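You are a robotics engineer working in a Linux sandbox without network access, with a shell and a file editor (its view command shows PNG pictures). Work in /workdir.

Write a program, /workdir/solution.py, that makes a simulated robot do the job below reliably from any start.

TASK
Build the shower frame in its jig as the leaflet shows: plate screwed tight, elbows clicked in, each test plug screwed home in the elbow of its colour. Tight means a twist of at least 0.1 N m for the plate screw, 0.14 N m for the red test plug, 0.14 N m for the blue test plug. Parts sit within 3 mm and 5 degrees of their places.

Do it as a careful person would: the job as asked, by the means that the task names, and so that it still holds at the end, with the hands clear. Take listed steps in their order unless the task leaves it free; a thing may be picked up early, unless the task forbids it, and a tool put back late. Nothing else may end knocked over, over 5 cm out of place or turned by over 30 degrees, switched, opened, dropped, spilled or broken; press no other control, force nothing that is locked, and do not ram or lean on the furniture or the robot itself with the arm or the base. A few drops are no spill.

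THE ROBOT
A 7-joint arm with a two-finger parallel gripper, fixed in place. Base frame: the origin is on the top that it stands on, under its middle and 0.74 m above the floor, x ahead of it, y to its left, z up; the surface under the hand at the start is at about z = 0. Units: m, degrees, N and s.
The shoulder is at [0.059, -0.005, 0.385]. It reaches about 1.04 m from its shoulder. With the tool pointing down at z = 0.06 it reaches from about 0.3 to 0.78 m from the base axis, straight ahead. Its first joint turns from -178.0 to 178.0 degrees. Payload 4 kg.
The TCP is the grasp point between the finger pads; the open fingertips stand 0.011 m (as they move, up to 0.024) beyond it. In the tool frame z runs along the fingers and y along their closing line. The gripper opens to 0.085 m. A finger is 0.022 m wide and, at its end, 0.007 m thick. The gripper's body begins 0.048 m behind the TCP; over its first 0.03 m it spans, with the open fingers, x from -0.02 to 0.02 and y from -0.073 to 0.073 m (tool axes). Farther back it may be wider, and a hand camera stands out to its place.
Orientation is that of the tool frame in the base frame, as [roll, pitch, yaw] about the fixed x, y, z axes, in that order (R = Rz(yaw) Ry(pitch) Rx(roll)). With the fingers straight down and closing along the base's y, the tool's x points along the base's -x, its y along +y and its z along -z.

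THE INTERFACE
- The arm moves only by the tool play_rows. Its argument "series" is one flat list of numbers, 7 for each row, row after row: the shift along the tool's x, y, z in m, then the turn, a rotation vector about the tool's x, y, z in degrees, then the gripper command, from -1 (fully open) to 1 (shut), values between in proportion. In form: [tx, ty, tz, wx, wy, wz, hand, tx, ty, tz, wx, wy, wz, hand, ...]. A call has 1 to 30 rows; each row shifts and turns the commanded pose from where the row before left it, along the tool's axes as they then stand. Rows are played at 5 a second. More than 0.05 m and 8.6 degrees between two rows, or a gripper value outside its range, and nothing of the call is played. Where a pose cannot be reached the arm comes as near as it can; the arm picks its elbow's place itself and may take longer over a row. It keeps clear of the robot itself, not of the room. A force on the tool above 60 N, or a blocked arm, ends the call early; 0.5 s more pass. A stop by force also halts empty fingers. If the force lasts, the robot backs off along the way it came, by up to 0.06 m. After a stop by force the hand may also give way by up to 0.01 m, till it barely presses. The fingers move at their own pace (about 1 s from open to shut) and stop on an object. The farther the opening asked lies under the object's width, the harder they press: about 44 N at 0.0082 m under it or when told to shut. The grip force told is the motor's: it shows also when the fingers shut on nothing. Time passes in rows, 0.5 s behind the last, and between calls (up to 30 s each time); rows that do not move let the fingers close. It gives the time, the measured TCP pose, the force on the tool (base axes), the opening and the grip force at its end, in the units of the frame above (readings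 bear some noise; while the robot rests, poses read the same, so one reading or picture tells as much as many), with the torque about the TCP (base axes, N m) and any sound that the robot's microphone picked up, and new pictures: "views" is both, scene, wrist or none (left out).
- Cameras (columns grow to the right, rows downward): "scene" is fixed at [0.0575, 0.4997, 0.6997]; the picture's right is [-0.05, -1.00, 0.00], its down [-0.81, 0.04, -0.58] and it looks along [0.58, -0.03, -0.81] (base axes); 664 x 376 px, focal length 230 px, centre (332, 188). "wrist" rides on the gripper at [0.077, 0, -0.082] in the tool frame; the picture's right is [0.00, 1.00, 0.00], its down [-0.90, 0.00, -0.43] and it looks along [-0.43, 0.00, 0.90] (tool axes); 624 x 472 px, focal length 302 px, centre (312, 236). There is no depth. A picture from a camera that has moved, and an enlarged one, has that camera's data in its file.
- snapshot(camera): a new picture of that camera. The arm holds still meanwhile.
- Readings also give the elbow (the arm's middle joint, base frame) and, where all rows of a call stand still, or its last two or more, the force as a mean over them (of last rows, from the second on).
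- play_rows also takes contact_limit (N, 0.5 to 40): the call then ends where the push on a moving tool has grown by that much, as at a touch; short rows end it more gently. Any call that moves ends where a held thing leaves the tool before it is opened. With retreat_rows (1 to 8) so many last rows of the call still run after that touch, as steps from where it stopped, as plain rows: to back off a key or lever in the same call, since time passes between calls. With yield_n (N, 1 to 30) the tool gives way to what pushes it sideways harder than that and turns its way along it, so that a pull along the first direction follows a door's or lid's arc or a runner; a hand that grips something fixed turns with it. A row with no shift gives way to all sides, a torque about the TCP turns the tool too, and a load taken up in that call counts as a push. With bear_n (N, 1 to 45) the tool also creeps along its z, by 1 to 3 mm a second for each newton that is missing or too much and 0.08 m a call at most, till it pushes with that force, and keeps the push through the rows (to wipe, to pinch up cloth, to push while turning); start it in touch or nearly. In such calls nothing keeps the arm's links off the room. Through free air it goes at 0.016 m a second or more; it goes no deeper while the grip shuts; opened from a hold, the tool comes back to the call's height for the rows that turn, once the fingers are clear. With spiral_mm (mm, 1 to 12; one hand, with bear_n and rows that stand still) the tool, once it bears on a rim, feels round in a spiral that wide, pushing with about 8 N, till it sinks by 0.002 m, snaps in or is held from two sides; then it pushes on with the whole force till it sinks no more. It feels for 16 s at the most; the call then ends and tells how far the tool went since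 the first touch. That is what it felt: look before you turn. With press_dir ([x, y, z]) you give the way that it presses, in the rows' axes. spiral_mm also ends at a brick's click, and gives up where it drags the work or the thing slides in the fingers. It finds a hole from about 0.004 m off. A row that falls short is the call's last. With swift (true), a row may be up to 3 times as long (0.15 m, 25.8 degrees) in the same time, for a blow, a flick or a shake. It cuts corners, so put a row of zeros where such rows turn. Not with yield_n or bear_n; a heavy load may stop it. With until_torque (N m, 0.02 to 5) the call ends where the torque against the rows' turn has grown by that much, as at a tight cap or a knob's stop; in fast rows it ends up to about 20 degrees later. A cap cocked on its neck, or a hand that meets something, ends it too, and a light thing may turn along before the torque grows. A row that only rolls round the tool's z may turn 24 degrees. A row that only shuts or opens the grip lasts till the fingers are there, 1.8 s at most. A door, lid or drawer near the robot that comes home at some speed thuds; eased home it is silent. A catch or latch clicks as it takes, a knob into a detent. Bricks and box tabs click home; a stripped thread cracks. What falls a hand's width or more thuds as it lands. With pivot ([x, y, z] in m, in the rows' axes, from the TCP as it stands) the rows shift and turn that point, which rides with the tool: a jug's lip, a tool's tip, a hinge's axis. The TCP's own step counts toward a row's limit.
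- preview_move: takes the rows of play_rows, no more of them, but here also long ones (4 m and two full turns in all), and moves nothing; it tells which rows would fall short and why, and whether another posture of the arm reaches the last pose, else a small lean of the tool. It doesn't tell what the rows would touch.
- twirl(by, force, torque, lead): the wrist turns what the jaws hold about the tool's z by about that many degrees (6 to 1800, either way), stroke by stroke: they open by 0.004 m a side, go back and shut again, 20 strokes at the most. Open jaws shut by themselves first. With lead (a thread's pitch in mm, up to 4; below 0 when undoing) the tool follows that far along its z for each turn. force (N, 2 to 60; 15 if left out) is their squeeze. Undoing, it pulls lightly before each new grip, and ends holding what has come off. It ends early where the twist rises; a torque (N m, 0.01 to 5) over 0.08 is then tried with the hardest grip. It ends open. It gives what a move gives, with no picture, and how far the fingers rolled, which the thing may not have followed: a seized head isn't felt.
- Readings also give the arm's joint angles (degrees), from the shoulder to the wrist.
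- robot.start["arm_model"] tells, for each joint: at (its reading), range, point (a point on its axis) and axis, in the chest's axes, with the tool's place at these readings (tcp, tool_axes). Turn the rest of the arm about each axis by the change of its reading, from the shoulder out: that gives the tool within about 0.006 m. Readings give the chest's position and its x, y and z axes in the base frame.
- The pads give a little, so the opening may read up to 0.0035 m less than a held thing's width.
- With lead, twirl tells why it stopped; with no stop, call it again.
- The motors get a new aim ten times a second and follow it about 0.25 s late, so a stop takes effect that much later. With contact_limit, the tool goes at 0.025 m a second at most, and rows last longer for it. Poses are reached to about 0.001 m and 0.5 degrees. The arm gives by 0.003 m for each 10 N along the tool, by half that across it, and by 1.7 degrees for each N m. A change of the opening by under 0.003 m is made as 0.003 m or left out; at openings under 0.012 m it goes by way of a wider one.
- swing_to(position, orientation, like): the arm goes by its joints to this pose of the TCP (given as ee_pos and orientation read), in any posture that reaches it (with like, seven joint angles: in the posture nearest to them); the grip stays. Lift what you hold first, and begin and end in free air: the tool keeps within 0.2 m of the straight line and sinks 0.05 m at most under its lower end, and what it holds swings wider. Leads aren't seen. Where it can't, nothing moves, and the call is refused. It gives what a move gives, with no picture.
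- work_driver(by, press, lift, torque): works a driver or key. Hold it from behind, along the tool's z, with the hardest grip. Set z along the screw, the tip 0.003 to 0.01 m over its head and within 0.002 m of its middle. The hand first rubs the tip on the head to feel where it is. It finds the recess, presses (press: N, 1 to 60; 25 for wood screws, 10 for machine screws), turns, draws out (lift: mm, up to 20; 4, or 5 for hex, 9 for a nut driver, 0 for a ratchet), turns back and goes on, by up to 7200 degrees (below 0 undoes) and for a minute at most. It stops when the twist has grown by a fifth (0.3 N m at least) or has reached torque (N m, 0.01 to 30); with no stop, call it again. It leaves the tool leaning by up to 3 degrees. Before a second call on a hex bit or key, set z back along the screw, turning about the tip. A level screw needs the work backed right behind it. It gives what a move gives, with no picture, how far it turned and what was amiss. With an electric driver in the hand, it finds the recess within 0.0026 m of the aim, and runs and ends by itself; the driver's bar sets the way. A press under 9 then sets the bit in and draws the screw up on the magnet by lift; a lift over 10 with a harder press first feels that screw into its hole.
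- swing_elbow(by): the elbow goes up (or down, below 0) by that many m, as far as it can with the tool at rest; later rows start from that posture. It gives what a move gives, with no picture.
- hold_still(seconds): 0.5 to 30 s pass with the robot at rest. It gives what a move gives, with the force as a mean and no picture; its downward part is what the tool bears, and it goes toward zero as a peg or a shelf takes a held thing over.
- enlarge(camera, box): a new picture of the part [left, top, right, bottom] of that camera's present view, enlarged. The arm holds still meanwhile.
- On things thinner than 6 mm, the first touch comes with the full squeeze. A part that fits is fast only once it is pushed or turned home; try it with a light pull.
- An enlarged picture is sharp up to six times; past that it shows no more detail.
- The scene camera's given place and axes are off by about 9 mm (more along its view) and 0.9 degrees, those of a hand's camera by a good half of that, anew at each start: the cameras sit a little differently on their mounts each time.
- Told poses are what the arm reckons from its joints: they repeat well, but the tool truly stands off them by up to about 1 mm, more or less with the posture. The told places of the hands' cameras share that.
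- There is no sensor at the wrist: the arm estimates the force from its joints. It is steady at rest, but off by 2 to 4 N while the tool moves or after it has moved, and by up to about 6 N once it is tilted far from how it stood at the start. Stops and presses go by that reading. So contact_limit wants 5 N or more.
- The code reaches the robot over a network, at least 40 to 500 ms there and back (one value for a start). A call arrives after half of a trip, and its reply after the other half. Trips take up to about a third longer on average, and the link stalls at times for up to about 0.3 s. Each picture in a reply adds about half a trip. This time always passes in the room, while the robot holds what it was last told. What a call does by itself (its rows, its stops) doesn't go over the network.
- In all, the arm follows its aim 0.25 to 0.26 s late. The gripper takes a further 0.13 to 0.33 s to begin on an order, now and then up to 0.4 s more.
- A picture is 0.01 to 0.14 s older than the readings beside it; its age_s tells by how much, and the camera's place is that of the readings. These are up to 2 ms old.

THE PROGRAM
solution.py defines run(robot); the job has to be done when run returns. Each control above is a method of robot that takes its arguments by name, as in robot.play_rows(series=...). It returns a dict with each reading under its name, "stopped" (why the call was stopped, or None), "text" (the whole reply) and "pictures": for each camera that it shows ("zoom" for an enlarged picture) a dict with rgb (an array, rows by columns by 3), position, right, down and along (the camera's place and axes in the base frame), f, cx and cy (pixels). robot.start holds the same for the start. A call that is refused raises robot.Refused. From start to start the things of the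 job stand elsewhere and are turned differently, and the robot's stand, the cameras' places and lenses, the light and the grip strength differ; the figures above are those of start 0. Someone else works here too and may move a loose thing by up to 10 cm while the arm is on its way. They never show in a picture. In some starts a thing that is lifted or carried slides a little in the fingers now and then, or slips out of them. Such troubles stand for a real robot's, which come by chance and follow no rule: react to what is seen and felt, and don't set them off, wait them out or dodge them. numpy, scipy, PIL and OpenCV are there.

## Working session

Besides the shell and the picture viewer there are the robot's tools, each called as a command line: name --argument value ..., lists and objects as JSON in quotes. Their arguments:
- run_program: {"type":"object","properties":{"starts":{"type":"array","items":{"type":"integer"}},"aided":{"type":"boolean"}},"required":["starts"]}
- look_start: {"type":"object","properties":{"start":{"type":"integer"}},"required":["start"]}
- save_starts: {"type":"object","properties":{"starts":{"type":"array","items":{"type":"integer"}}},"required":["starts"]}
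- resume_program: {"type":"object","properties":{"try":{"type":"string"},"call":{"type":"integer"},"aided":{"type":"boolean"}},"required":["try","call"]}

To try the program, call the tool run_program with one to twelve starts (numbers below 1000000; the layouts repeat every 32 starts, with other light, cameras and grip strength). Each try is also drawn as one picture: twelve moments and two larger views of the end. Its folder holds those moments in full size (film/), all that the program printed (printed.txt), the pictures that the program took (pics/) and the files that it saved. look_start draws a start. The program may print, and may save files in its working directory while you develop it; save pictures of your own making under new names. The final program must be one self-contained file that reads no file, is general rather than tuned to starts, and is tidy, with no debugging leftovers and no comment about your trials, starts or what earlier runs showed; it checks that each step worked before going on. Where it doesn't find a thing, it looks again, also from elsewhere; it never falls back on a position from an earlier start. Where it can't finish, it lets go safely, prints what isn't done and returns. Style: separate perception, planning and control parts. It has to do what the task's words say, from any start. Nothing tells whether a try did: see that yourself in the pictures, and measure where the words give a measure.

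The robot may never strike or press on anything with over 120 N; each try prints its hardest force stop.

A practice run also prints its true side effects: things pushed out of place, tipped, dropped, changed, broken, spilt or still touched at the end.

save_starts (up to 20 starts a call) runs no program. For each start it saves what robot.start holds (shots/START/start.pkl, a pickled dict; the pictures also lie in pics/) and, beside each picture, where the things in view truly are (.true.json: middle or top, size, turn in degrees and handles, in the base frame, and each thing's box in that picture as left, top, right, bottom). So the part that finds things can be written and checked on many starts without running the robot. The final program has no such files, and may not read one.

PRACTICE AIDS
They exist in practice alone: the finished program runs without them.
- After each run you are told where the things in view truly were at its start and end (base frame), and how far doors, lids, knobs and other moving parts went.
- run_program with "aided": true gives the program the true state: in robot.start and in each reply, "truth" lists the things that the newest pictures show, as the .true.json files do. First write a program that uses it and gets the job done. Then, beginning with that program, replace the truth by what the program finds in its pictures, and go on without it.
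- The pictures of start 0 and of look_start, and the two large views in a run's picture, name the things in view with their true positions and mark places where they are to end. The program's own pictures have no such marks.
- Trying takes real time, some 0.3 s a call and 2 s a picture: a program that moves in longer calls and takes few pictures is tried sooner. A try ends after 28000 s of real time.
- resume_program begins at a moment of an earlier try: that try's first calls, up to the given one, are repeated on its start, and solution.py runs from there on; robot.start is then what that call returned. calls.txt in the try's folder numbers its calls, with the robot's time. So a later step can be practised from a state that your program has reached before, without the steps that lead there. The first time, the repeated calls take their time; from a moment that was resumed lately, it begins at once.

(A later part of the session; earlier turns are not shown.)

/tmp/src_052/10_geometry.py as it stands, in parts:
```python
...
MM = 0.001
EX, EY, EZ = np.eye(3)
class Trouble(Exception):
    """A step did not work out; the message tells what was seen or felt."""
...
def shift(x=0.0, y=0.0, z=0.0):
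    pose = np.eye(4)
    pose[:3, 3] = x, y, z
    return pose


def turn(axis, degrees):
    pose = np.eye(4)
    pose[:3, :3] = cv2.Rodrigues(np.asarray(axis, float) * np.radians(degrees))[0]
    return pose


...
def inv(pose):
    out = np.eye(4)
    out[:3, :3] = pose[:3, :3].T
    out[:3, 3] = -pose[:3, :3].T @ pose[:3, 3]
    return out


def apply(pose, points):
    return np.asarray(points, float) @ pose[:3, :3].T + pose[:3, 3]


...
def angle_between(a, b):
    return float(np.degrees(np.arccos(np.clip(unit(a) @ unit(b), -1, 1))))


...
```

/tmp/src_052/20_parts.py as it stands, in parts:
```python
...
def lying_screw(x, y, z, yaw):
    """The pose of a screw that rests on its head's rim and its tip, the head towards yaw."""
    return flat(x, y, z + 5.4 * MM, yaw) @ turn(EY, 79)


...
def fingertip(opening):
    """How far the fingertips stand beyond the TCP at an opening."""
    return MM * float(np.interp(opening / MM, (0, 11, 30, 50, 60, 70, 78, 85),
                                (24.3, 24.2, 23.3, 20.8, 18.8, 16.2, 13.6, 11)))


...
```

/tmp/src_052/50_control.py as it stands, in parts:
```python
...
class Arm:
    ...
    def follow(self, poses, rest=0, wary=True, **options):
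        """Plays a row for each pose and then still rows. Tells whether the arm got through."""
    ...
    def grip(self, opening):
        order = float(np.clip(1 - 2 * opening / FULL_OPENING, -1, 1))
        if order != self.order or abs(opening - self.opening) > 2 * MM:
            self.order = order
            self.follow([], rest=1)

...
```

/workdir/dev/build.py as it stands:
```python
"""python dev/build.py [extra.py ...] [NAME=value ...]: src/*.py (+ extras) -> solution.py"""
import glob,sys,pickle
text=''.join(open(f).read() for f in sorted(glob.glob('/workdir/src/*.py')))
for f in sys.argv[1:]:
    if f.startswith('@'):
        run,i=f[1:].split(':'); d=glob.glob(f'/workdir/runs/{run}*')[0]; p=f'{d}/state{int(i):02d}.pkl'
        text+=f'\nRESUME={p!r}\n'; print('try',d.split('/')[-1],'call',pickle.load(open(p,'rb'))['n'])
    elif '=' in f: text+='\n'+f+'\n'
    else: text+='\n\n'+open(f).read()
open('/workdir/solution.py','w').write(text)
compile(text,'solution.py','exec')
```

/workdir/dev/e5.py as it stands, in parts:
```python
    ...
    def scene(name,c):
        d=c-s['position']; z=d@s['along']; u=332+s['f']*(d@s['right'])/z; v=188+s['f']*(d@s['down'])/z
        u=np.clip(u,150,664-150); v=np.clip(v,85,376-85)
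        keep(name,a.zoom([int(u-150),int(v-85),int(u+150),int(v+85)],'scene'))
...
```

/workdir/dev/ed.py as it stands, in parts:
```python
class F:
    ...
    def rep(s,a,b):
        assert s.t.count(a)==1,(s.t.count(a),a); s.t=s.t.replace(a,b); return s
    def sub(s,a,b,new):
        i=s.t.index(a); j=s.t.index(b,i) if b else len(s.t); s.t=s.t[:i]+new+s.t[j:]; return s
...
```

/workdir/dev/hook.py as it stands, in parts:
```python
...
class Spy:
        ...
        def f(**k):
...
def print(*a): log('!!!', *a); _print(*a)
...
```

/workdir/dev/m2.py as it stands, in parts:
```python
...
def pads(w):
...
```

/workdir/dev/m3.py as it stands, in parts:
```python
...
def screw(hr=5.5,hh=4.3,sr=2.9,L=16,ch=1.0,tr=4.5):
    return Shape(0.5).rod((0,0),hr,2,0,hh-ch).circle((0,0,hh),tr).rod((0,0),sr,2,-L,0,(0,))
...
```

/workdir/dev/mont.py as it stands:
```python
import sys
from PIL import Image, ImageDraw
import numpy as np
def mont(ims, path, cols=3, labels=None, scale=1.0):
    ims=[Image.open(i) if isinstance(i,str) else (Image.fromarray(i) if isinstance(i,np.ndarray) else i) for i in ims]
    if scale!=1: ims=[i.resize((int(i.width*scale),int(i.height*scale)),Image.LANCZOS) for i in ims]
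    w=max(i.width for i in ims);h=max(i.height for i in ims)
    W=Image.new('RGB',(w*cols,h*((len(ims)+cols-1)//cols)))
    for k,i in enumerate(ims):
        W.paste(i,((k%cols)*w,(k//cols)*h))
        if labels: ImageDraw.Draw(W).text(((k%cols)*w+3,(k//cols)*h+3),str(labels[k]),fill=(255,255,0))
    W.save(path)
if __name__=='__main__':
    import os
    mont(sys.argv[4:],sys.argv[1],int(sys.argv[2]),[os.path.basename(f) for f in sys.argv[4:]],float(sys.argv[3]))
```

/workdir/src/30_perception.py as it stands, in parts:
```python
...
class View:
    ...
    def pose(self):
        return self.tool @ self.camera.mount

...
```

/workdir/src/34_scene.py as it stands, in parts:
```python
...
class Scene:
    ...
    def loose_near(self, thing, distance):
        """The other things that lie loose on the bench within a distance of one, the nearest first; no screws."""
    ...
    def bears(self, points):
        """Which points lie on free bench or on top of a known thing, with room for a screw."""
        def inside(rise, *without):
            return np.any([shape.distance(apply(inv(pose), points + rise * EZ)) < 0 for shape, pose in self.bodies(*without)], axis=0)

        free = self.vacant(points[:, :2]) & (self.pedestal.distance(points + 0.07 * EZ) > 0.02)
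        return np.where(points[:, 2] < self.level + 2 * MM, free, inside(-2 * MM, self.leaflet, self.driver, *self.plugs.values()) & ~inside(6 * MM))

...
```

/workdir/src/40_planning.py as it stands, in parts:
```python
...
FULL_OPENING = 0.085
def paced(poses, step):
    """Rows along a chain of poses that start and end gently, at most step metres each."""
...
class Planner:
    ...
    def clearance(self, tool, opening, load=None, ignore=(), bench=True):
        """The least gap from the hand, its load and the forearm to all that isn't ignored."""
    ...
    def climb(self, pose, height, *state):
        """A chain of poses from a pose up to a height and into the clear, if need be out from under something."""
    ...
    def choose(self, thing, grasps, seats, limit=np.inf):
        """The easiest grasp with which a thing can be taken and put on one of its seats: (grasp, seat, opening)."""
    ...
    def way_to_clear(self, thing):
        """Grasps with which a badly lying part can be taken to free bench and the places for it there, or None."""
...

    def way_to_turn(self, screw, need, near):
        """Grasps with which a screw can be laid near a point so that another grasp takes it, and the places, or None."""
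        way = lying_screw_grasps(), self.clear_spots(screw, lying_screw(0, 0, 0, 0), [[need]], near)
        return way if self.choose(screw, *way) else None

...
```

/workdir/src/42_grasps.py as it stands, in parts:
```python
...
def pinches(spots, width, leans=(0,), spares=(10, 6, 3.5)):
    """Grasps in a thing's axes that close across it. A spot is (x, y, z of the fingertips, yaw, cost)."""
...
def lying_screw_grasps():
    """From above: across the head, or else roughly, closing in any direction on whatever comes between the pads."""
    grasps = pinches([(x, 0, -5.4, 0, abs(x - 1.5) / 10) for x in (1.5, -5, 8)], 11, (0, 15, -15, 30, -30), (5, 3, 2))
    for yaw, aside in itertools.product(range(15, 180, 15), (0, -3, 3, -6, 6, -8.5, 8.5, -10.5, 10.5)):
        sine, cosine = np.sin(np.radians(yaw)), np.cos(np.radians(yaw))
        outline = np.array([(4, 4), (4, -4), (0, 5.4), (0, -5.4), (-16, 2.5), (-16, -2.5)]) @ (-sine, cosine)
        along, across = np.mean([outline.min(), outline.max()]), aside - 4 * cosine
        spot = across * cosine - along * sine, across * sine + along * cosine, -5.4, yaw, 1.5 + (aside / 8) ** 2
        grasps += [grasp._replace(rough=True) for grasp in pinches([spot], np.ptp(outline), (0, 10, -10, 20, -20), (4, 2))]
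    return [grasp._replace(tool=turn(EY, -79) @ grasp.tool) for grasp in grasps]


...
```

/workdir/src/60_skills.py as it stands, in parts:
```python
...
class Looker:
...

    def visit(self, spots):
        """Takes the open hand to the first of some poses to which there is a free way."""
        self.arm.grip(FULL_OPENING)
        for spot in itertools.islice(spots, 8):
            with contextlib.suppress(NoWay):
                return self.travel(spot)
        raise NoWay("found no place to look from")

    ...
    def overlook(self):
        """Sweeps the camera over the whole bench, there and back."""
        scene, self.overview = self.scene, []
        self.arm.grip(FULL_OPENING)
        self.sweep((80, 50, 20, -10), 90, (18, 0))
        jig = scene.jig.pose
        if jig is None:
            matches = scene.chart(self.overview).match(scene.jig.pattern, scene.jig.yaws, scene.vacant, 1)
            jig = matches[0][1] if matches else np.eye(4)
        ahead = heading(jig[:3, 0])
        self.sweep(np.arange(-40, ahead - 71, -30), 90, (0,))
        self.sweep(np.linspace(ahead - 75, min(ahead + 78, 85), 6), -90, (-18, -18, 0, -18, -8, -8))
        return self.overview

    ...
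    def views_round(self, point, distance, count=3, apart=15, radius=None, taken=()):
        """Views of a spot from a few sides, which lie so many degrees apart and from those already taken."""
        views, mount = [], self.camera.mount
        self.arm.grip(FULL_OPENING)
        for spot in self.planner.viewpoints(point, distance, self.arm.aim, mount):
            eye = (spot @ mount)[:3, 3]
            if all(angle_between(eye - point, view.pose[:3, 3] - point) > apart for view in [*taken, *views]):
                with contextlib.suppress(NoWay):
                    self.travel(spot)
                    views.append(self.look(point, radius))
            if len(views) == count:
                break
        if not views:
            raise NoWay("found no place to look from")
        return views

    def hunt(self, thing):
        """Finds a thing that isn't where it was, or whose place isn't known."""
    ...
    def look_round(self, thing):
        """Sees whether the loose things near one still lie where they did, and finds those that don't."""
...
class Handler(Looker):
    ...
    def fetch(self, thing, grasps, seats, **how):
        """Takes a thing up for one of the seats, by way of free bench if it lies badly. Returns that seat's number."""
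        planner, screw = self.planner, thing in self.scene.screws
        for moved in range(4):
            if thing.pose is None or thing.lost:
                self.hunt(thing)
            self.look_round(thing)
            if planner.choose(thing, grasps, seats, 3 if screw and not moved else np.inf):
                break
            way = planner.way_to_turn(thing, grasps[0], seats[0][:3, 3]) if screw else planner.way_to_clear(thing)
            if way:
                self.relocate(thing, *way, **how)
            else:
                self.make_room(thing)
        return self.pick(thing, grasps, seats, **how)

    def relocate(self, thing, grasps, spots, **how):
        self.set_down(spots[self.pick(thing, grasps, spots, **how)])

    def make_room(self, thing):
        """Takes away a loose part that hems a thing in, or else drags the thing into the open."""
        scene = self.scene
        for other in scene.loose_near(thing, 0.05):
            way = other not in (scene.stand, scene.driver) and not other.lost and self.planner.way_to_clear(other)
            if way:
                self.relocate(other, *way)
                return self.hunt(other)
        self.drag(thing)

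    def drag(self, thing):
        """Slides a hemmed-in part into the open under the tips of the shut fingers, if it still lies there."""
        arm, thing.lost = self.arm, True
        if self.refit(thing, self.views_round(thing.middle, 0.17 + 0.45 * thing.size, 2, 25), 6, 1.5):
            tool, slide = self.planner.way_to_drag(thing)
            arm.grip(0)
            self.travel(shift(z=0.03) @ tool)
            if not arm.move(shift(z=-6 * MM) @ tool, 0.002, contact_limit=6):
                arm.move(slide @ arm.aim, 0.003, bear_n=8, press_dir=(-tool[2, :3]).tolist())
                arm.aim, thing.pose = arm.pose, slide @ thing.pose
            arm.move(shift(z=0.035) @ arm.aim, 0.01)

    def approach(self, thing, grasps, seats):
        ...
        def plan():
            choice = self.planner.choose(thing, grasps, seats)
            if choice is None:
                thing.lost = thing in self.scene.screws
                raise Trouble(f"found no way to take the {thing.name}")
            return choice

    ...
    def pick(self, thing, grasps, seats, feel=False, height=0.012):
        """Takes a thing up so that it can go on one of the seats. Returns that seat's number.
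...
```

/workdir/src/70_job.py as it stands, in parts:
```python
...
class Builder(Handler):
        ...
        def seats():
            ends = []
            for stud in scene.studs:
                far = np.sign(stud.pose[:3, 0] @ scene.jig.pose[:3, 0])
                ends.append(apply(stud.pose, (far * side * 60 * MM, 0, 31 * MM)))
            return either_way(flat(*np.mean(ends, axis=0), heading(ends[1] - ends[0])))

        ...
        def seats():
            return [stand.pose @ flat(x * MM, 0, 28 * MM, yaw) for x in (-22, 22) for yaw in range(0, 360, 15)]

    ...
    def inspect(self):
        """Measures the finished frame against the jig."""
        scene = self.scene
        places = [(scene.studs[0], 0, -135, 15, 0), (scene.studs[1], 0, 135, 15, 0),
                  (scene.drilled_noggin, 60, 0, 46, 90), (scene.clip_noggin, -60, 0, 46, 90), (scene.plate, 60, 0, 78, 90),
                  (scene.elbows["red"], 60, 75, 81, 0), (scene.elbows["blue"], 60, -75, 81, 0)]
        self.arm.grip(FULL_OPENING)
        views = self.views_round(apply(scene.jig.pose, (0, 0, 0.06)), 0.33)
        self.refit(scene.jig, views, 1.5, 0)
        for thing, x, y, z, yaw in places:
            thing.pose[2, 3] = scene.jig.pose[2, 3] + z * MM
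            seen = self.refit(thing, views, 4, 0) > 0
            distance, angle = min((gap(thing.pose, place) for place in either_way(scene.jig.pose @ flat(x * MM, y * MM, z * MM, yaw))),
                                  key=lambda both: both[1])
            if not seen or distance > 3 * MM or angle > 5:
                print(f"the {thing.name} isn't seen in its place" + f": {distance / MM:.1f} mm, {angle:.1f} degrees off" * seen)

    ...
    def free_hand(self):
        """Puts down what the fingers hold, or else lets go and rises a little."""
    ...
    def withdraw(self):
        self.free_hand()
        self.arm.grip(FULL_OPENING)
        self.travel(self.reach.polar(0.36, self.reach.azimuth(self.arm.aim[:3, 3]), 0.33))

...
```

```bash
cd /workdir && ls runs/056_start200* | head -40; dev/Q 056_start200 1 60; cat dev/t62.py; sed -n 1,400p src/32_finding.py
```

```text
calls.txt
film
film.png
fit013.pkl
fit014.pkl
fit015.pkl
fit016.pkl
fit017.pkl
fit018.pkl
fit020.pkl
fit021.pkl
fit022.pkl
fit024.pkl
fit026.pkl
fit028.pkl
fit029.pkl
fit030.pkl
fit032.pkl
fit033.pkl
fit034.pkl
fit037.pkl
fit038.pkl
fit039.pkl
fit040.pkl
fit041.pkl
fit042.pkl
fit043.pkl
fit044.pkl
fit046.pkl
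fit047.pkl
fit048.pkl
fit049.pkl
fit050.pkl
fit051.pkl
fit052.pkl
fit054.pkl
fit055.pkl
fit056.pkl
fit057.pkl
fit058.pkl
!!! DROP first scr [0.43 -0.02 0.3]
!!! first scr in its insert: the first scr has left the fingers
 hunt first scr (438.4 -25.2 2.0 y-117.36 t42.1)
 -> (447.1 -31.8 5.9 y180.00 t180.0)
 => 0.70 (447.2 -32.3 4.5 y-179.88 t179.5)  scr [0.453, 0.03, 0.004] -8.0 t79; scr [0.448, -0.032, 0.01] 117.0 t180;
 truth  scr [0.453, 0.03, 0.004] -8.0 t79; scr [0.448, -0.032, 0.01] 117.0 t180;
 found (447.2 -32.3 4.5 y-179.88 t179.5) middle [447.28 -32.28 10.62]
 fit80 refit screw stand s0.89 n227 (478.9 40.3 -1.1 y90.09 t0.0) d[0.85 0.71 -0.81][0. 0. 0.09]
 fit85 refit first scr s0.68 n356 (447.2 -32.4 5.7 y179.11 t179.5) d[0.05 -0.13 -1.23][-0.01 -0. 1.01]
 hunt first scr (464.5 -42.4 5.7 y179.11 t179.5)
 -> (458.7 -41.4 8.3 y146.28 t79.0)
 => 0.73 (457.7 -41.1 5.7 y146.35 t79.3)  scr [0.453, 0.03, 0.004] -8.0 t79; scr [0.463, -0.045, 0.004] 21.0 t79;
 truth  scr [0.453, 0.03, 0.004] -8.0 t79; scr [0.463, -0.045, 0.004] 21.0 t79;
 found (457.7 -41.1 5.7 y146.35 t79.3) middle [462.68 -44.43 4.57]
 fit90 refit first scr s0.54 n258 (457.3 -41.0 5.0 y146.07 t79.3) d[0.8 0.13 0.19][0.28 -0. -0.05]
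 fit91 refit first scr s0.59 n278 (457.6 -41.1 5.0 y146.20 t79.3) d[-0.11 -0.06 -0.23][-0.13 0. 0.02]
 fit92 weigh first scr s0.70 n184 d[-0.28 -0.11 -0.31][0.11 0.03 0.]
 fit94 refit first scr s0.61 n293 (635.9 -268.8 4.1 y155.04 t79.0) d[0.9 -0.02 0.26][-0.25 -0. 0.05]
!!! first scr in its insert: found no way to take the first scr
 hunt first scr (635.9 -268.8 4.1 y155.04 t79.0)
 -> (636.9 -269.5 8.3 y155.03 t79.0) (643.1 -270.5 8.3 y0.94 t79.0) (647.0 -272.8 8.3 y-8.43 t79.0)
 => 0.78 (636.0 -269.0 5.2 y155.04 t79.8)  scr [0.453, 0.03, 0.004] -8.0 t79; scr [0.642, -0.272, 0.004] 30.0 t79;
 truth  scr [0.453, 0.03, 0.004] -8.0 t79; scr [0.642, -0.272, 0.004] 30.0 t79;
 found (636.0 -269.0 5.2 y155.04 t79.8) middle [641.48 -271.52 4.11]
 fit95 refit screw stand s0.87 n227 (478.8 40.2 -1.2 y90.04 t0.0) d[-0.09 0.16 -0.15][0. 0. -0.05]
 fit97 refit first scr s0.57 n293 (635.7 -268.7 5.1 y155.00 t79.8) d[0.2 -0.14 0.37][0.04 -0. -0.01]
 fit98 refit first scr s0.55 n305 (636.0 -268.9 4.8 y154.94 t79.8) d[0.16 0.12 -0.41][0.05 -0. -0.01]
 fit99 weigh first scr s0.48 n169 d[0.27 1.02 -0.49][2.63 1.42 0.11]
!!! DROP first scr [0.48 0.03 0.13]
!!! first scr in its insert: the first scr has left the fingers
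 hunt first scr (476.3 13.5 2.0 y-120.28 t2.4)
 specks h0 v3 [(675, -138), (534, -36), (639, -117), (477, -171), (429, -9)]
 specks hunt14 [0.48 0.01]
 specks h15 v3 []
 specks h78 v3 [(357, 138), (342, 105), (357, 189), (357, 69), (339, 81)]
 specks h0 v12 [(373, -154), (148, 809), (268, -220), (361, -289), (403, -133)]
 specks h15 v12 []
 specks h78 v12 [(355, 191), (355, 140), (367, 224), (355, 110), (352, 71)]
 truth 
!!! first scr in its insert: can't find the first scr
 hunt first scr (476.3 13.5 2.0 y-120.28 t2.4)
 specks h0 v3 [(534, -30), (369, -150), (411, -156), (456, 36), (537, 150)]
 specks hunt40 [0.48 0.01]
 specks h15 v3 []
 specks h78 v3 [(357, 138), (342, 105), (357, 186), (357, 108), (339, 81)]
 specks h0 v12 [(268, -217), (538, 632), (340, 809), (403, -133), (373, -157)]
 specks h15 v12 []
 specks h78 v12 [(355, 191), (355, 140), (367, 224), (355, 110), (352, 71)]
 truth 
!!! first scr in its insert: can't find the first scr
 hunt first scr (476.3 13.5 2.0 y-120.28 t2.4)
 specks h0 v3 [(336, -144), (534, -36), (675, -138), (372, -150), (636, -114)]
 specks hunt61 [0.48 0.01]
 specks h15 v3 []
 specks h78 v3 [(357, 138), (342, 105), (357, 189), (354, 72), (339, 81)]
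 specks h0 v12 [(373, -157), (499, 815), (337, 809), (106, -481), (403, -133)]
 specks h15 v12 []
 specks h78 v12 [(355, 140), (355, 191), (367, 224), (355, 110), (352, 68)]
 truth 
!!! first scr in its insert: can't find the first scr
from S import *
def load_hunt(run,k):
    kind,name,args,vs,mount,poses,level,bc,colours,T=pickle.load(open(glob.glob(f'/workdir/runs/{run}*/hunt{k:02d}.pkl')[0],'rb'))
    cam=Camera(); cam.mount=mount; sc=Scene(); by={t.name:t for t in sc.things}
    for n,p in poses.items(): by[n].pose=p
    sc.level,sc.bench_colour=level,bc; t=by[name]; t.colours=colours
    return kind,t,args,[View(p,T_,w,cam) for p,T_,w in vs],sc,T
if __name__=='__main__':
    kind,t,args,V,sc,T=load_hunt(sys.argv[1],int(sys.argv[2]))
    grid([v.rgb for v in V],2,500)


# -----------------------------------------------------------------------------
# Finding things: colour patterns on charts of the bench, confirmed by their edges
# -----------------------------------------------------------------------------

def ramp(values, zero, one):
    return np.clip((values - zero) / (one - zero), 0, 1)


def colour_classes(rgb, bench):
    """How much (0 to 255) each pixel belongs to each colour of the kit, judged against the bench's own colour."""
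    logs = np.log(rgb.astype(np.float32) + 8) - np.log(bench.astype(np.float32) + 8)
    light, red, blue = logs[..., 1], logs[..., 0] - logs[..., 1], logs[..., 2] - logs[..., 1]
    glare = 0.5 * ramp(rgb[..., 0].astype(np.float32), 200, 245)
    classes = {
        "wood": ramp(red - blue + glare, 0.22, 0.45) * ramp(red, 0.7, 0.5) * ramp(blue, -1.1, -0.85)
        * ramp(light, -1.2, -0.8),
        "brass": ramp(blue, -0.6, -0.95) * ramp(red, 0.8, 0.55),
        "red": ramp(red + 0.5 * blue.clip(max=0), 0.1, 0.7),
        "blue": ramp(blue - red, 0.1, 0.7),
        "orange": ramp(red, 0.3, 0.5) * ramp(red, 1.0, 0.8) * ramp(blue, -0.2, -0.4),
        "dark": ramp(light, -0.25, -0.55) * ramp(np.abs(red - blue), 0.6, 0.4),
        "paper": ramp(light, 0.1, 0.35) * ramp(red - blue, 0.5, 0.35),
    }
    return {colour: (255 * share).astype(np.uint8) for colour, share in classes.items()}


class Chart:
    """What a set of views shows, seen from straight above at any height over the bench."""

    CELL = 3 * MM

    def __init__(self, views, level, low, high):
        self.views, self.level, self.low = views, level, np.array(low)
        axes = [np.arange(a, b, self.CELL) for a, b in zip(low, high)]
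        self.cells = np.stack(np.meshgrid(*axes, indexing="ij"), axis=-1)
        self.masks = [view.open_pixels() for view in views]
        self.classes, self.layers = [], {}

    def balance(self, bench=None):
        """Sorts the pixels by colour. Returns the bench's colour: the commonest, unless it is given."""
        if bench is None:
            rgb = np.vstack([self.drawn(view, view.rgb, 0)[self.drawn(view, mask, 0) > 127][::23]
                             for view, mask in zip(self.views, self.masks)]).astype(float)
            warmth = np.log((rgb[:, 0] + 8) / (rgb[:, 2] + 8))
            bench = np.median(rgb[warmth < np.percentile(warmth, 45)], axis=0)
        self.classes = [colour_classes(view.rgb, bench) for view in self.views]
        return bench

    def drawn(self, view, picture, height):
        """A picture of a view as it falls on the chart's cells at a height."""
        cells = np.array([(0, self.CELL, self.low[0]), (self.CELL, 0, self.low[1]), (0, 0, self.level + height), (0, 0, 1)])
        lens = np.array([(view.focal, 0, view.centre[0]), (0, view.focal, view.centre[1]), (0, 0, 1)])
        return cv2.warpPerspective(picture, lens @ inv(view.pose)[:3] @ cells, self.cells.shape[1::-1],
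                                   flags=cv2.INTER_LINEAR | cv2.WARP_INVERSE_MAP)

    def layer(self, colour, height):
        """How much each cell shows a colour at a height. Wood has to show from the bench up to there."""
        if (colour, height) not in self.layers:
            self.layers[colour, height] = 1
            for z in (0, height, height) if colour == "wood" else (height,):
                total, count = np.zeros((2, *self.cells.shape[:2]), np.float32)
                for view, classes, mask in zip(self.views, self.classes, self.masks):
                    total += self.drawn(view, classes[colour] & mask, z)
                    count += self.drawn(view, mask, z)
                self.layers[colour, height] *= total / np.maximum(count, 255)
        return self.layers[colour, height]

    def match(self, pattern, yaws, allowed, count):
        """The best (score, pose) pairs of a pattern, among the places that allowed(points) lets through."""
        mask = allowed(self.cells.reshape(-1, 2)).reshape(self.cells.shape[:2])
        layers = [self.layer(colour, height) * mask for colour, height, _, _ in pattern]
        spots = np.argwhere(layers[0] > 0.25)
        spots = spots[::len(spots) // 9000 + 1]
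        anchor, found = pattern[0][3][0], []
        for yaw in yaws if len(spots) else ():
            rotation, scores = turn(EZ, yaw)[:2, :2], 0
            for layer, (_, _, weight, points) in zip(layers, pattern):
                index = spots[:, None] + ((points - anchor) @ rotation.T / self.CELL).round().astype(int)
                scores += weight * layer.take(index[..., 0] * layer.shape[1] + index[..., 1], mode="clip").mean(1)
            origins = self.low + spots * self.CELL - rotation @ anchor
            for _ in range(count):
                best = scores.argmax()
                found.append((scores[best], *origins[best], yaw))
                scores[np.linalg.norm(origins - origins[best], axis=1) < 0.03] = -9
        chosen = []
        for score, x, y, yaw in sorted(found, reverse=True):
            if score > 0 and all(np.hypot(x - pose[0, 3], y - pose[1, 3]) > 0.03 for _, pose in chosen):
                chosen.append((float(score), flat(x, y, self.level, yaw)))
        return chosen[:count]

    def specks(self, others):
        """Places where something small stands out from the ground in all views that see them, the plainest first."""
        total, weight = 0, 0
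        for view in self.views:
            free = view.open_pixels(others, self.level + 5 * MM) > 0
            light = np.log(view.rgb.astype(np.float32).mean(2) + 8)
            smooth = cv2.GaussianBlur(light * free, (0, 0), 7) / cv2.GaussianBlur(free + 1e-6, (0, 0), 7)
            filled = np.where(free, light, smooth)
            ground = cv2.medianBlur((filled * 45).clip(0, 255).astype(np.uint8), 19) / 45
            detail = cv2.GaussianBlur(filled, (0, 0), 0.7) - cv2.GaussianBlur(filled, (0, 0), 2)
            contrast = np.abs(detail).clip(max=0.12) + 0.5 * (ground - cv2.GaussianBlur(filled, (0, 0), 1)).clip(0, 0.3)
            seen = self.drawn(view, free.astype(np.float32), 4 * MM)
            total = total + self.drawn(view, contrast.astype(np.float32), 4 * MM) * seen
            weight = weight + seen
        mean = total / (weight + 0.5)
        energy = ndimage.gaussian_filter(mean, 1.3)
        strokes = [cv2.line(np.zeros((15, 15), np.uint8), (7 - x, 7 - y), (7 + x, 7 + y), 1)
                   for x, y in [(7, k) for k in range(-7, 7, 2)] + [(k, 7) for k in range(-5, 9, 2)]]
        energy -= np.max([cv2.morphologyEx(energy, cv2.MORPH_OPEN, stroke) for stroke in strokes], axis=0)
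        peaks = (energy == ndimage.maximum_filter(energy, 7)) & (energy > 0)
        return np.insert(self.cells[peaks][np.argsort(-energy[peaks])], 2, self.level, axis=1)
```

```bash
cd /workdir/dev && cat > _e.py <<'EOF'
from ed import F
with F('src/60_skills.py') as f:
    f.rep('''                thing.lost = thing in self.scene.screws
                raise Trouble(f"found no way to take the {thing.name}")''','''                raise Trouble(f"found no way to take the {thing.name}")''')
    f.rep('''    def visit(self, spots):
        """Takes the open hand to the first of some poses to which there is a free way."""
        self.arm.grip(FULL_OPENING)
''','''    def open_hand(self):
        """Opens the fingers fully; higher up, if they would meet something where they are."""
        arm, planner = self.arm, self.planner
        if min(planner.clearance(arm.aim, opening) for opening in np.linspace(arm.opening, FULL_OPENING, 4)[1:]) < 2 * MM:
            up = planner.climb(arm.aim, self.scene.level + 0.17, arm.opening, None)
            if up:
                arm.follow(paced(up, 0.02))
        arm.grip(FULL_OPENING)

    def visit(self, spots):
        """Takes the open hand to the first of some poses to which there is a free way."""
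        self.open_hand()
''')
    f.rep('''        scene, self.overview = self.scene, []
        self.arm.grip(FULL_OPENING)
''','''        scene, self.overview = self.scene, []
        self.open_hand()
''')
    f.rep('''        views, mount = [], self.camera.mount
        self.arm.grip(FULL_OPENING)
''','''        views, mount = [], self.camera.mount
        self.open_hand()
''')
    f.sub('''        planner, screw = self.planner, thing in self.scene.screws
        for moved in range(4):''','''        return self.pick(thing, grasps, seats, **how)
''','''        planner, screw, spared = self.planner, thing in self.scene.screws, [self.scene.stand, self.scene.driver]
        for moved in range(4):
            if thing.pose is None or thing.lost:
                self.hunt(thing)
            self.look_round(thing)
            if screw and not moved and planner.is_awkward(thing):
                with contextlib.suppress(NoWay):
                    self.drag(thing)
                    continue
            if planner.choose(thing, grasps, seats, 3 if screw and not moved else np.inf):
                break
            way = planner.way_to_turn(thing, grasps[0], seats[0][:3, 3]) if screw else planner.way_to_clear(thing)
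            if way:
                self.relocate(thing, *way, **how)
            else:
                self.make_room(thing, spared)
''')
    f.sub('''    def make_room(self, thing):''','''    def drag(self, thing):''','''    def make_room(self, thing, spared):
        """Takes away a loose part that hems a thing in, sparing it from then on, or else drags the thing into the open."""
        for other in self.scene.loose_near(thing, 0.05):
            way = other not in spared and not other.lost and self.planner.way_to_clear(other)
            if way:
                spared.append(other)
                self.relocate(other, *way)
                return self.hunt(other)
        self.drag(thing)

''')
with F('src/40_planning.py') as f:
    f.rep('''    def way_to_turn(self, screw, need, near):''','''    def is_awkward(self, screw):
        """Whether a screw stands on its head, or lies where the fingers have missed it twice."""
        return screw.pose[2, 2] < -0.87 or sum(np.linalg.norm((tool[:3, 3] - screw.middle)[:2]) < 0.025 for tool in self.failed) > 1

    def way_to_turn(self, screw, need, near):''')
with F('src/34_scene.py') as f:
    f.rep('''inside(-2 * MM, self.leaflet''','''inside(-5 * MM, self.leaflet''')
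with F('src/70_job.py') as f:
    f.rep('''        self.arm.grip(FULL_OPENING)
        views = self.views_round(apply(scene.jig.pose, (0, 0, 0.06)), 0.33)''','''        views = self.views_round(apply(scene.jig.pose, (0, 0, 0.06)), 0.33)''')
    f.rep('''        self.free_hand()
        self.arm.grip(FULL_OPENING)
''','''        self.free_hand()
        self.open_hand()
''')
EOF
cat ed.py; python _e.py; cd ..; sed -n '/def fetch/,/def drag/p' src/60_skills.py; grep -n "LEDGES" src/*.py | head -3; sed -n '/def screw_shape/,/^$/p;/def lying_screw/,/^$/p;/def fingertip/,/^$/p;/def hand_shape/,/^$/p' src/20_parts.py src/10_geometry.py src/22_patterns.py
```

```text
class F:
    def __init__(s,p): s.p='/workdir/'+p; s.t=open(s.p).read()
    def rep(s,a,b):
        assert s.t.count(a)==1,(s.t.count(a),a); s.t=s.t.replace(a,b); return s
    def sub(s,a,b,new):
        i=s.t.index(a); j=s.t.index(b,i) if b else len(s.t); s.t=s.t[:i]+new+s.t[j:]; return s
    def __enter__(s): return s
    def __exit__(s,*a):
        if a[0] is None: open(s.p,'w').write(s.t)
    def fetch(self, thing, grasps, seats, **how):
        """Takes a thing up for one of the seats, by way of free bench if it lies badly. Returns that seat's number."""
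        planner, screw, spared = self.planner, thing in self.scene.screws, [self.scene.stand, self.scene.driver]
        for moved in range(4):
            if thing.pose is None or thing.lost:
                self.hunt(thing)
            self.look_round(thing)
            if screw and not moved and planner.is_awkward(thing):
                with contextlib.suppress(NoWay):
                    self.drag(thing)
                    continue
            if planner.choose(thing, grasps, seats, 3 if screw and not moved else np.inf):
                break
            way = planner.way_to_turn(thing, grasps[0], seats[0][:3, 3]) if screw else planner.way_to_clear(thing)
            if way:
                self.relocate(thing, *way, **how)
            else:
                self.make_room(thing, spared)
        return self.pick(thing, grasps, seats, **how)

    def relocate(self, thing, grasps, spots, **how):
        self.set_down(spots[self.pick(thing, grasps, spots, **how)])

    def make_room(self, thing, spared):
        """Takes away a loose part that hems a thing in, sparing it from then on, or else drags the thing into the open."""
        for other in self.scene.loose_near(thing, 0.05):
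            way = other not in spared and not other.lost and self.planner.way_to_clear(other)
            if way:
                spared.append(other)
                self.relocate(other, *way)
                return self.hunt(other)
        self.drag(thing)

    def drag(self, thing):
src/20_parts.py:9:LEDGES = (0, 15 * MM, 78 * MM)  # heights of the bench, the jig's board and the frame's top
src/34_scene.py:118:        for height in LEDGES[1:]:
src/60_skills.py:187:            for height, count in zip(LEDGES, counts):
def screw_shape():
    """The head sits on z = 0 and the shank hangs below it."""
    shape = Shape(0.4).rod((0, 0), 5.42, 2, 0, 2.9).rod((0, 0), 2.85, 2, -15.2, 0, ())
    return shape.circle((0, 0, 4.15), 4.3).circle((0, 0, -16), 2.2)

def lying_screw(x, y, z, yaw):
    """The pose of a screw that rests on its head's rim and its tip, the head towards yaw."""
    return flat(x, y, z + 5.4 * MM, yaw) @ turn(EY, 79)

def fingertip(opening):
    """How far the fingertips stand beyond the TCP at an opening."""
    return MM * float(np.interp(opening / MM, (0, 11, 30, 50, 60, 70, 78, 85),
                                (24.3, 24.2, 23.3, 20.8, 18.8, 16.2, 13.6, 11)))

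def hand_shape(opening, whole=False):
    """The fingers in the tool frame, or the whole hand with its cameras and the wrist."""
    half, tip = opening / MM / 2, fingertip(opening) / MM
    shape = Shape().box((-20, 20), (-38, 38), (-80, -48 if whole else -60), False)
    for s in SIDES:
        shape.box((-11, 11), sorted((s * half, s * (half + 7))), (tip - 38, tip), False)
        for rib in ([(6, 3.5), (11.3, 6), (13.2, 14), (13.2, 46), (6, 46)], [(6, 17), (12, 17), (28, 46), (6, 46)]):
            shape.prism([(s * (half + y), tip - z) for y, z in rib], 0, -8, 8, edges=False)
        links = [(half + 1, tip - 48), (half + 3, tip - 38), (half + 14, tip - 38), (half + 32, tip - 48),
                 (min(half + 58, 73), -75), (8, -80)]
        shape.prism([(s * y, z) for y, z in links], 0, -20, 20, edges=False)
    if whole:
        shape.rod((0, 0), 39, 2, -125, -76, ()).rod((0, 0), 47, 2, -350, -125, ())
        shape.box((55, 99), (-18, 18), (-115, -66), False).box((28, 74), (-48, 48), (-178, -113), False)
        shape.box((-68, -30), (-22, 22), (-117, -62), False)
    return shape
```

```bash
cd /workdir && python dev/build.py >/dev/null && cd dev && cat > t74.py <<'EOF'
from S import *
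G=lying_screw_grasps(); L=lying_screw(0,0,0,0)
print(len(G))
rows=[]
for g in G:
    tool=L@g.tool; tip=fingertip(g.width)
    c=apply(tool,[(x,0,tip) for x in (-.011,.011)])
    tool=shift(z=-c[:,2].min())@tool
    pts=apply(inv(tool)@L,[(0,0,0.0015),(0,0,-.004),(0,0,-.008),(0,0,-.014)])
    rows.append((g.rough,g.cost,g.width*1e3,angle_between(tool[:3,2],-EZ),*(pts[:,0]*1e3),*((tip-pts[:,2])*1e3)))
R=np.array(rows)
np.set_printoptions(precision=1,suppress=True,linewidth=150)
print(R[R[:,0]==0][:15])
r=R[R[:,0]==1]
for lean in (0,10,20):
    q=r[np.abs(r[:,3]-lean)<1]
    head_in=(np.abs(q[:,4])<10.5); deep=q[:,8]>1
    miss=np.abs(q[:,4])>14
    print(lean,len(q),'head in & deep',np.sum(head_in&deep),'head in shallow',np.sum(head_in&~deep),'rim',np.sum(~head_in&~miss),'rim deep',np.sum(~head_in&~miss&deep),'miss',miss.sum(),'miss shank ok',np.sum(miss&(q[:,10]>0.5)))
EOF
OMP_NUM_THREADS=1 python t74.py; cat S.py | head -20
```

```text
1020
[[  0.    0.   11.    0.   -0.   -5.4  -9.4 -15.2   5.7   4.6   3.9   2.7]
 [  0.    0.6  11.   15.    1.5  -3.5  -7.1 -12.4   3.3   0.9  -0.8  -3.5]
 [  0.    0.6  11.   15.   -1.5  -7.  -11.  -17.    3.4   3.7   4.    4.4]
 [  0.    1.2  11.   30.    3.8  -0.4  -3.4  -7.9   2.4  -1.2  -3.8  -7.8]
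 [  0.    1.2  11.   30.   -3.8  -9.  -12.8 -18.5   2.4   4.2   5.5   7.5]
 [  0.    0.   11.    0.    0.    5.4   9.4  15.2   5.7   4.6   3.9   2.7]
 [  0.    0.6  11.   15.    1.5   7.   11.   17.    3.4   3.7   4.    4.4]
 [  0.    0.6  11.   15.   -1.5   3.5   7.1  12.4   3.3   0.9  -0.8  -3.5]
 [  0.    1.2  11.   30.    3.8   9.   12.8  18.5   2.4   4.2   5.5   7.5]
 [  0.    1.2  11.   30.   -3.8   0.4   3.4   7.9   2.4  -1.2  -3.8  -7.8]
 [  0.    0.7  11.    0.    6.5   1.1  -2.9  -8.7   5.7   4.6   3.9   2.7]
 [  0.    1.2  11.   15.    7.8   2.8  -0.8  -6.2   5.    2.6   0.9  -1.8]
 [  0.    1.2  11.   15.    4.7  -0.7  -4.7 -10.7   1.7   2.1   2.3   2.8]
 [  0.    1.9  11.   30.    9.4   5.3   2.2  -2.3   5.6   2.   -0.6  -4.5]
 [  0.    1.9  11.   30.    1.8  -3.4  -7.2 -12.9  -0.8   1.    2.3   4.2]]
0 198 head in & deep 151 head in shallow 0 rim 35 rim deep 35 miss 12 miss shank ok 12
10 396 head in & deep 308 head in shallow 0 rim 64 rim deep 64 miss 24 miss shank ok 24
20 396 head in & deep 224 head in shallow 96 rim 52 rim deep 36 miss 24 miss shank ok 24
import glob,pickle,time,sys,json
exec(''.join(open(f).read() for f in sorted(glob.glob('/workdir/src/*.py'))))
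from mont import mont
np.set_printoptions(suppress=True,linewidth=170,precision=2)
def survey_of(path,cache={}):
    import os
    cam=Camera(); V=[View(p,T,w,cam) for p,T,w in pickle.load(open(path+'/survey.pkl','rb'))]
    if os.path.exists(path+'/cal.pkl'): cam.mount,z=pickle.load(open(path+'/cal.pkl','rb'))
    else: z=cam.calibrate(V); pickle.dump((cam.mount,z),open(path+'/cal.pkl','wb'))
    return V,z
def overlay(v,items,others=(),free=False):
    im=np.ascontiguousarray(v.rgb.copy())
    for sh,pose in items:
        eye=apply(inv(pose),v.pose[:3,3]); P,T=sh.outline_from(eye); P=apply(pose,P[~sh.hides(eye,P)])
        uv=v.project(P)[0]; ok=v.shows(P,others) if not free else np.all((uv>3)&(uv<v.size-4),1)
        for p in uv[ok]: im[int(round(p[1])),int(round(p[0]))]=(0,255,0); im[int(round(p[1])),int(round(p[0]))+1]=(0,255,0)
    return im
def truth(n):
    T=[]
    for c in ('scene','wrist'):
```

```bash
cd /workdir/dev && cat > _e.py <<'EOF'
from ed import F
with F('src/42_grasps.py') as f:
    f.rep('''    """From above: across the head, or else roughly, closing in any direction on whatever comes between the pads."""
    grasps = pinches(''','''    """From above: across the head, or else roughly, closing in any direction on whatever comes between the pads."""
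    def bites(grasp):
        """Whether the pads, standing on the ground, reach past the middle of the head or else of the shank."""
        tool, tip = lying_screw(0, 0, 0, 0) @ grasp.tool, fingertip(grasp.width)
        tool[2, 3] -= apply(tool, [(-11 * MM, 0, tip), (11 * MM, 0, tip)])[:, 2].min()
        head, shank = apply(inv(tool) @ lying_screw(0, 0, 0, 0), [(0, 0, 1.5 * MM), (0, 0, -8 * MM)])
        return head[2] < tip - 1.5 * MM if abs(head[0]) < 14 * MM else shank[2] < tip - 0.5 * MM

    grasps = pinches(''')
    f.rep('''    return [grasp._replace(tool=turn(EY, -79) @ grasp.tool) for grasp in grasps]
''','''    return list(filter(bites, (grasp._replace(tool=turn(EY, -79) @ grasp.tool) for grasp in grasps)))
''')
EOF
python _e.py && OMP_NUM_THREADS=1 python t74.py | (head -1; tail -3); cat t60.py; cat t47.py | head -40; cat t18.py | head -30
```

```text
876
# which grasps the nominal steps use, per layout
from t18 import *
runs=sorted({int(k[9:])%32:k for k in LAYOUTS}.items())
part=int(sys.argv[1]); last=int(sys.argv[2])
class F2(Fake):
    def lift(s, thing, grasp, height):
        Fake.lift(s,thing,grasp,height); s.notes.pop()
        s.notes.append(f"{thing.name.split()[0]}:L{np.degrees(np.arcsin(grasp.tool[2,0])):.0f}"+(f"A{np.degrees(np.arcsin(grasp.askew[1,2])):.0f}" if abs(grasp.askew[1,2])>1e-6 else '')+f"x{grasp.tool[0,3]*1e3:.0f}z{apply(grasp.tool,(0,0,fingertip(grasp.width)))[2]*1e3:.0f}e{s.planner.effort(s.arm.pose):.1f}")
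for n,run in [r for r in runs if len(sys.argv)<4 or str(r[0]) in sys.argv[3:]][part::2]:
    st,sc,pl=load_state(run,1)
    if any(t.pose is None for t in sc.things if t not in sc.screws): print(n,run,'missing'); continue
    b=F2(sc,pl,st); b.arm.swings=0; S.fit=nofit; out=[]; t0=time.process_time()
    for i,(name,step) in enumerate(b.steps()):
        if 1<=i<=last:
            b.notes=[]
            try: step()
            except Exception as e: out.append(f'FAIL{i} {e!r}'); break
            finally: out+= [x for x in b.notes]
    print(n,run[-3:],f'jy{sc.jig.pose[1,3]*1e3:.0f}',' '.join(out),f'cpu{time.process_time()-t0:.0f}',flush=True)
# screws that lie on ledges, with perfect perception
from t18 import *
seed=int(sys.argv[1]); rng=np.random.default_rng(seed); np.random.seed(seed)
runs=list({int(k[9:])%32:k for k in LAYOUTS}.values())
kinds=sys.argv[3:] or ['stand','margin','plate','well','noggin']
for k in range(int(sys.argv[2])):
    run=runs[rng.integers(len(runs))]; kind=kinds[k%len(kinds)]
    st,sc,pl=load_state(run,1)
    if any(t.pose is None for t in sc.things if t not in sc.screws): continue
    b=Fake(sc,pl,st); b.arm.swings=0; J=sc.jig.pose
    for t,x,y,z,yaw in [(sc.studs[0],0,-135,15,0),(sc.studs[1],0,135,15,0),(sc.drilled_noggin,60,0,46,90),(sc.clip_noggin,-60,0,46,90),(sc.plate,60,0,78,-90)]:
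        t.pose=J@flat(x*MM,y*MM,z*MM,yaw)
    u=rng.uniform; t=sc.screws[0]
    base,p={'stand':(sc.stand.pose,(u(-30,30),u(-12,12),15)),'margin':(J,(u(85,122),u(-100,100),15)),'plate':(J,(u(48,72),u(-50,50),81)),
            'well':(J,(u(-35,35),u(-100,100),15)),'noggin':(J,(u(-75,-45),u(-150,150),78))}[kind]
    t.pose=lying_screw(*apply(base,np.array(p)*MM),u(0,360))@shift(z=5*MM); t0=time.process_time()
    print(run[-3:],kind,np.round(p),f'y{wrap(heading(t.pose[:3,2])-heading(J[:3,0])):.0f}',end=' ')
    S.fit=nofit
    try: b.stand_screw(t); res='ok'
    except Exception as e: res='FAIL '+repr(e)+str([f.name for f in traceback.extract_tb(e.__traceback__)][2:])
    print(res,f'cpu{time.process_time()-t0:.0f}',' '.join(n.replace('lift ','').replace('down ','') for n in b.notes if n!='hunt'),flush=True)
from fake import *
rng=np.random.default_rng(0)
def random_spot(sc,thing,rest,gap_=0.012):
    while True:
        p=flat(*(sc.jig.pose[:2,3]+rng.uniform((-0.05,-0.5),(0.36,0.5))),sc.level,rng.uniform(0,360))@rest
        if 0.3<np.hypot(*p[:2,3])<0.7 and all(distance_between(thing.shape,p,*b,0.05)>gap_ for b in sc.bodies(thing)): return p
if __name__=='__main__':
  for run in sys.argv[1:]:
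    st,sc,pl=load_state(run,1); print(run)
    T=truth(int(run.split('start')[1])); scr=[t for t in T if t['name']=='plate screw']
    for s,t in zip(sc.screws,scr): s.pose=lying_screw(*t['centre'][:2],sc.level,t['yaw'])
    for s in sc.screws:
        if s.pose is None: s.pose=random_spot(sc,s,lying_screw(0,0,0,0))
    if any(t.pose is None for t in sc.things): print([t.name for t in sc.things if t.pose is None]); continue
    play(Fake(sc,pl,st),say=run=='033_start100')
```

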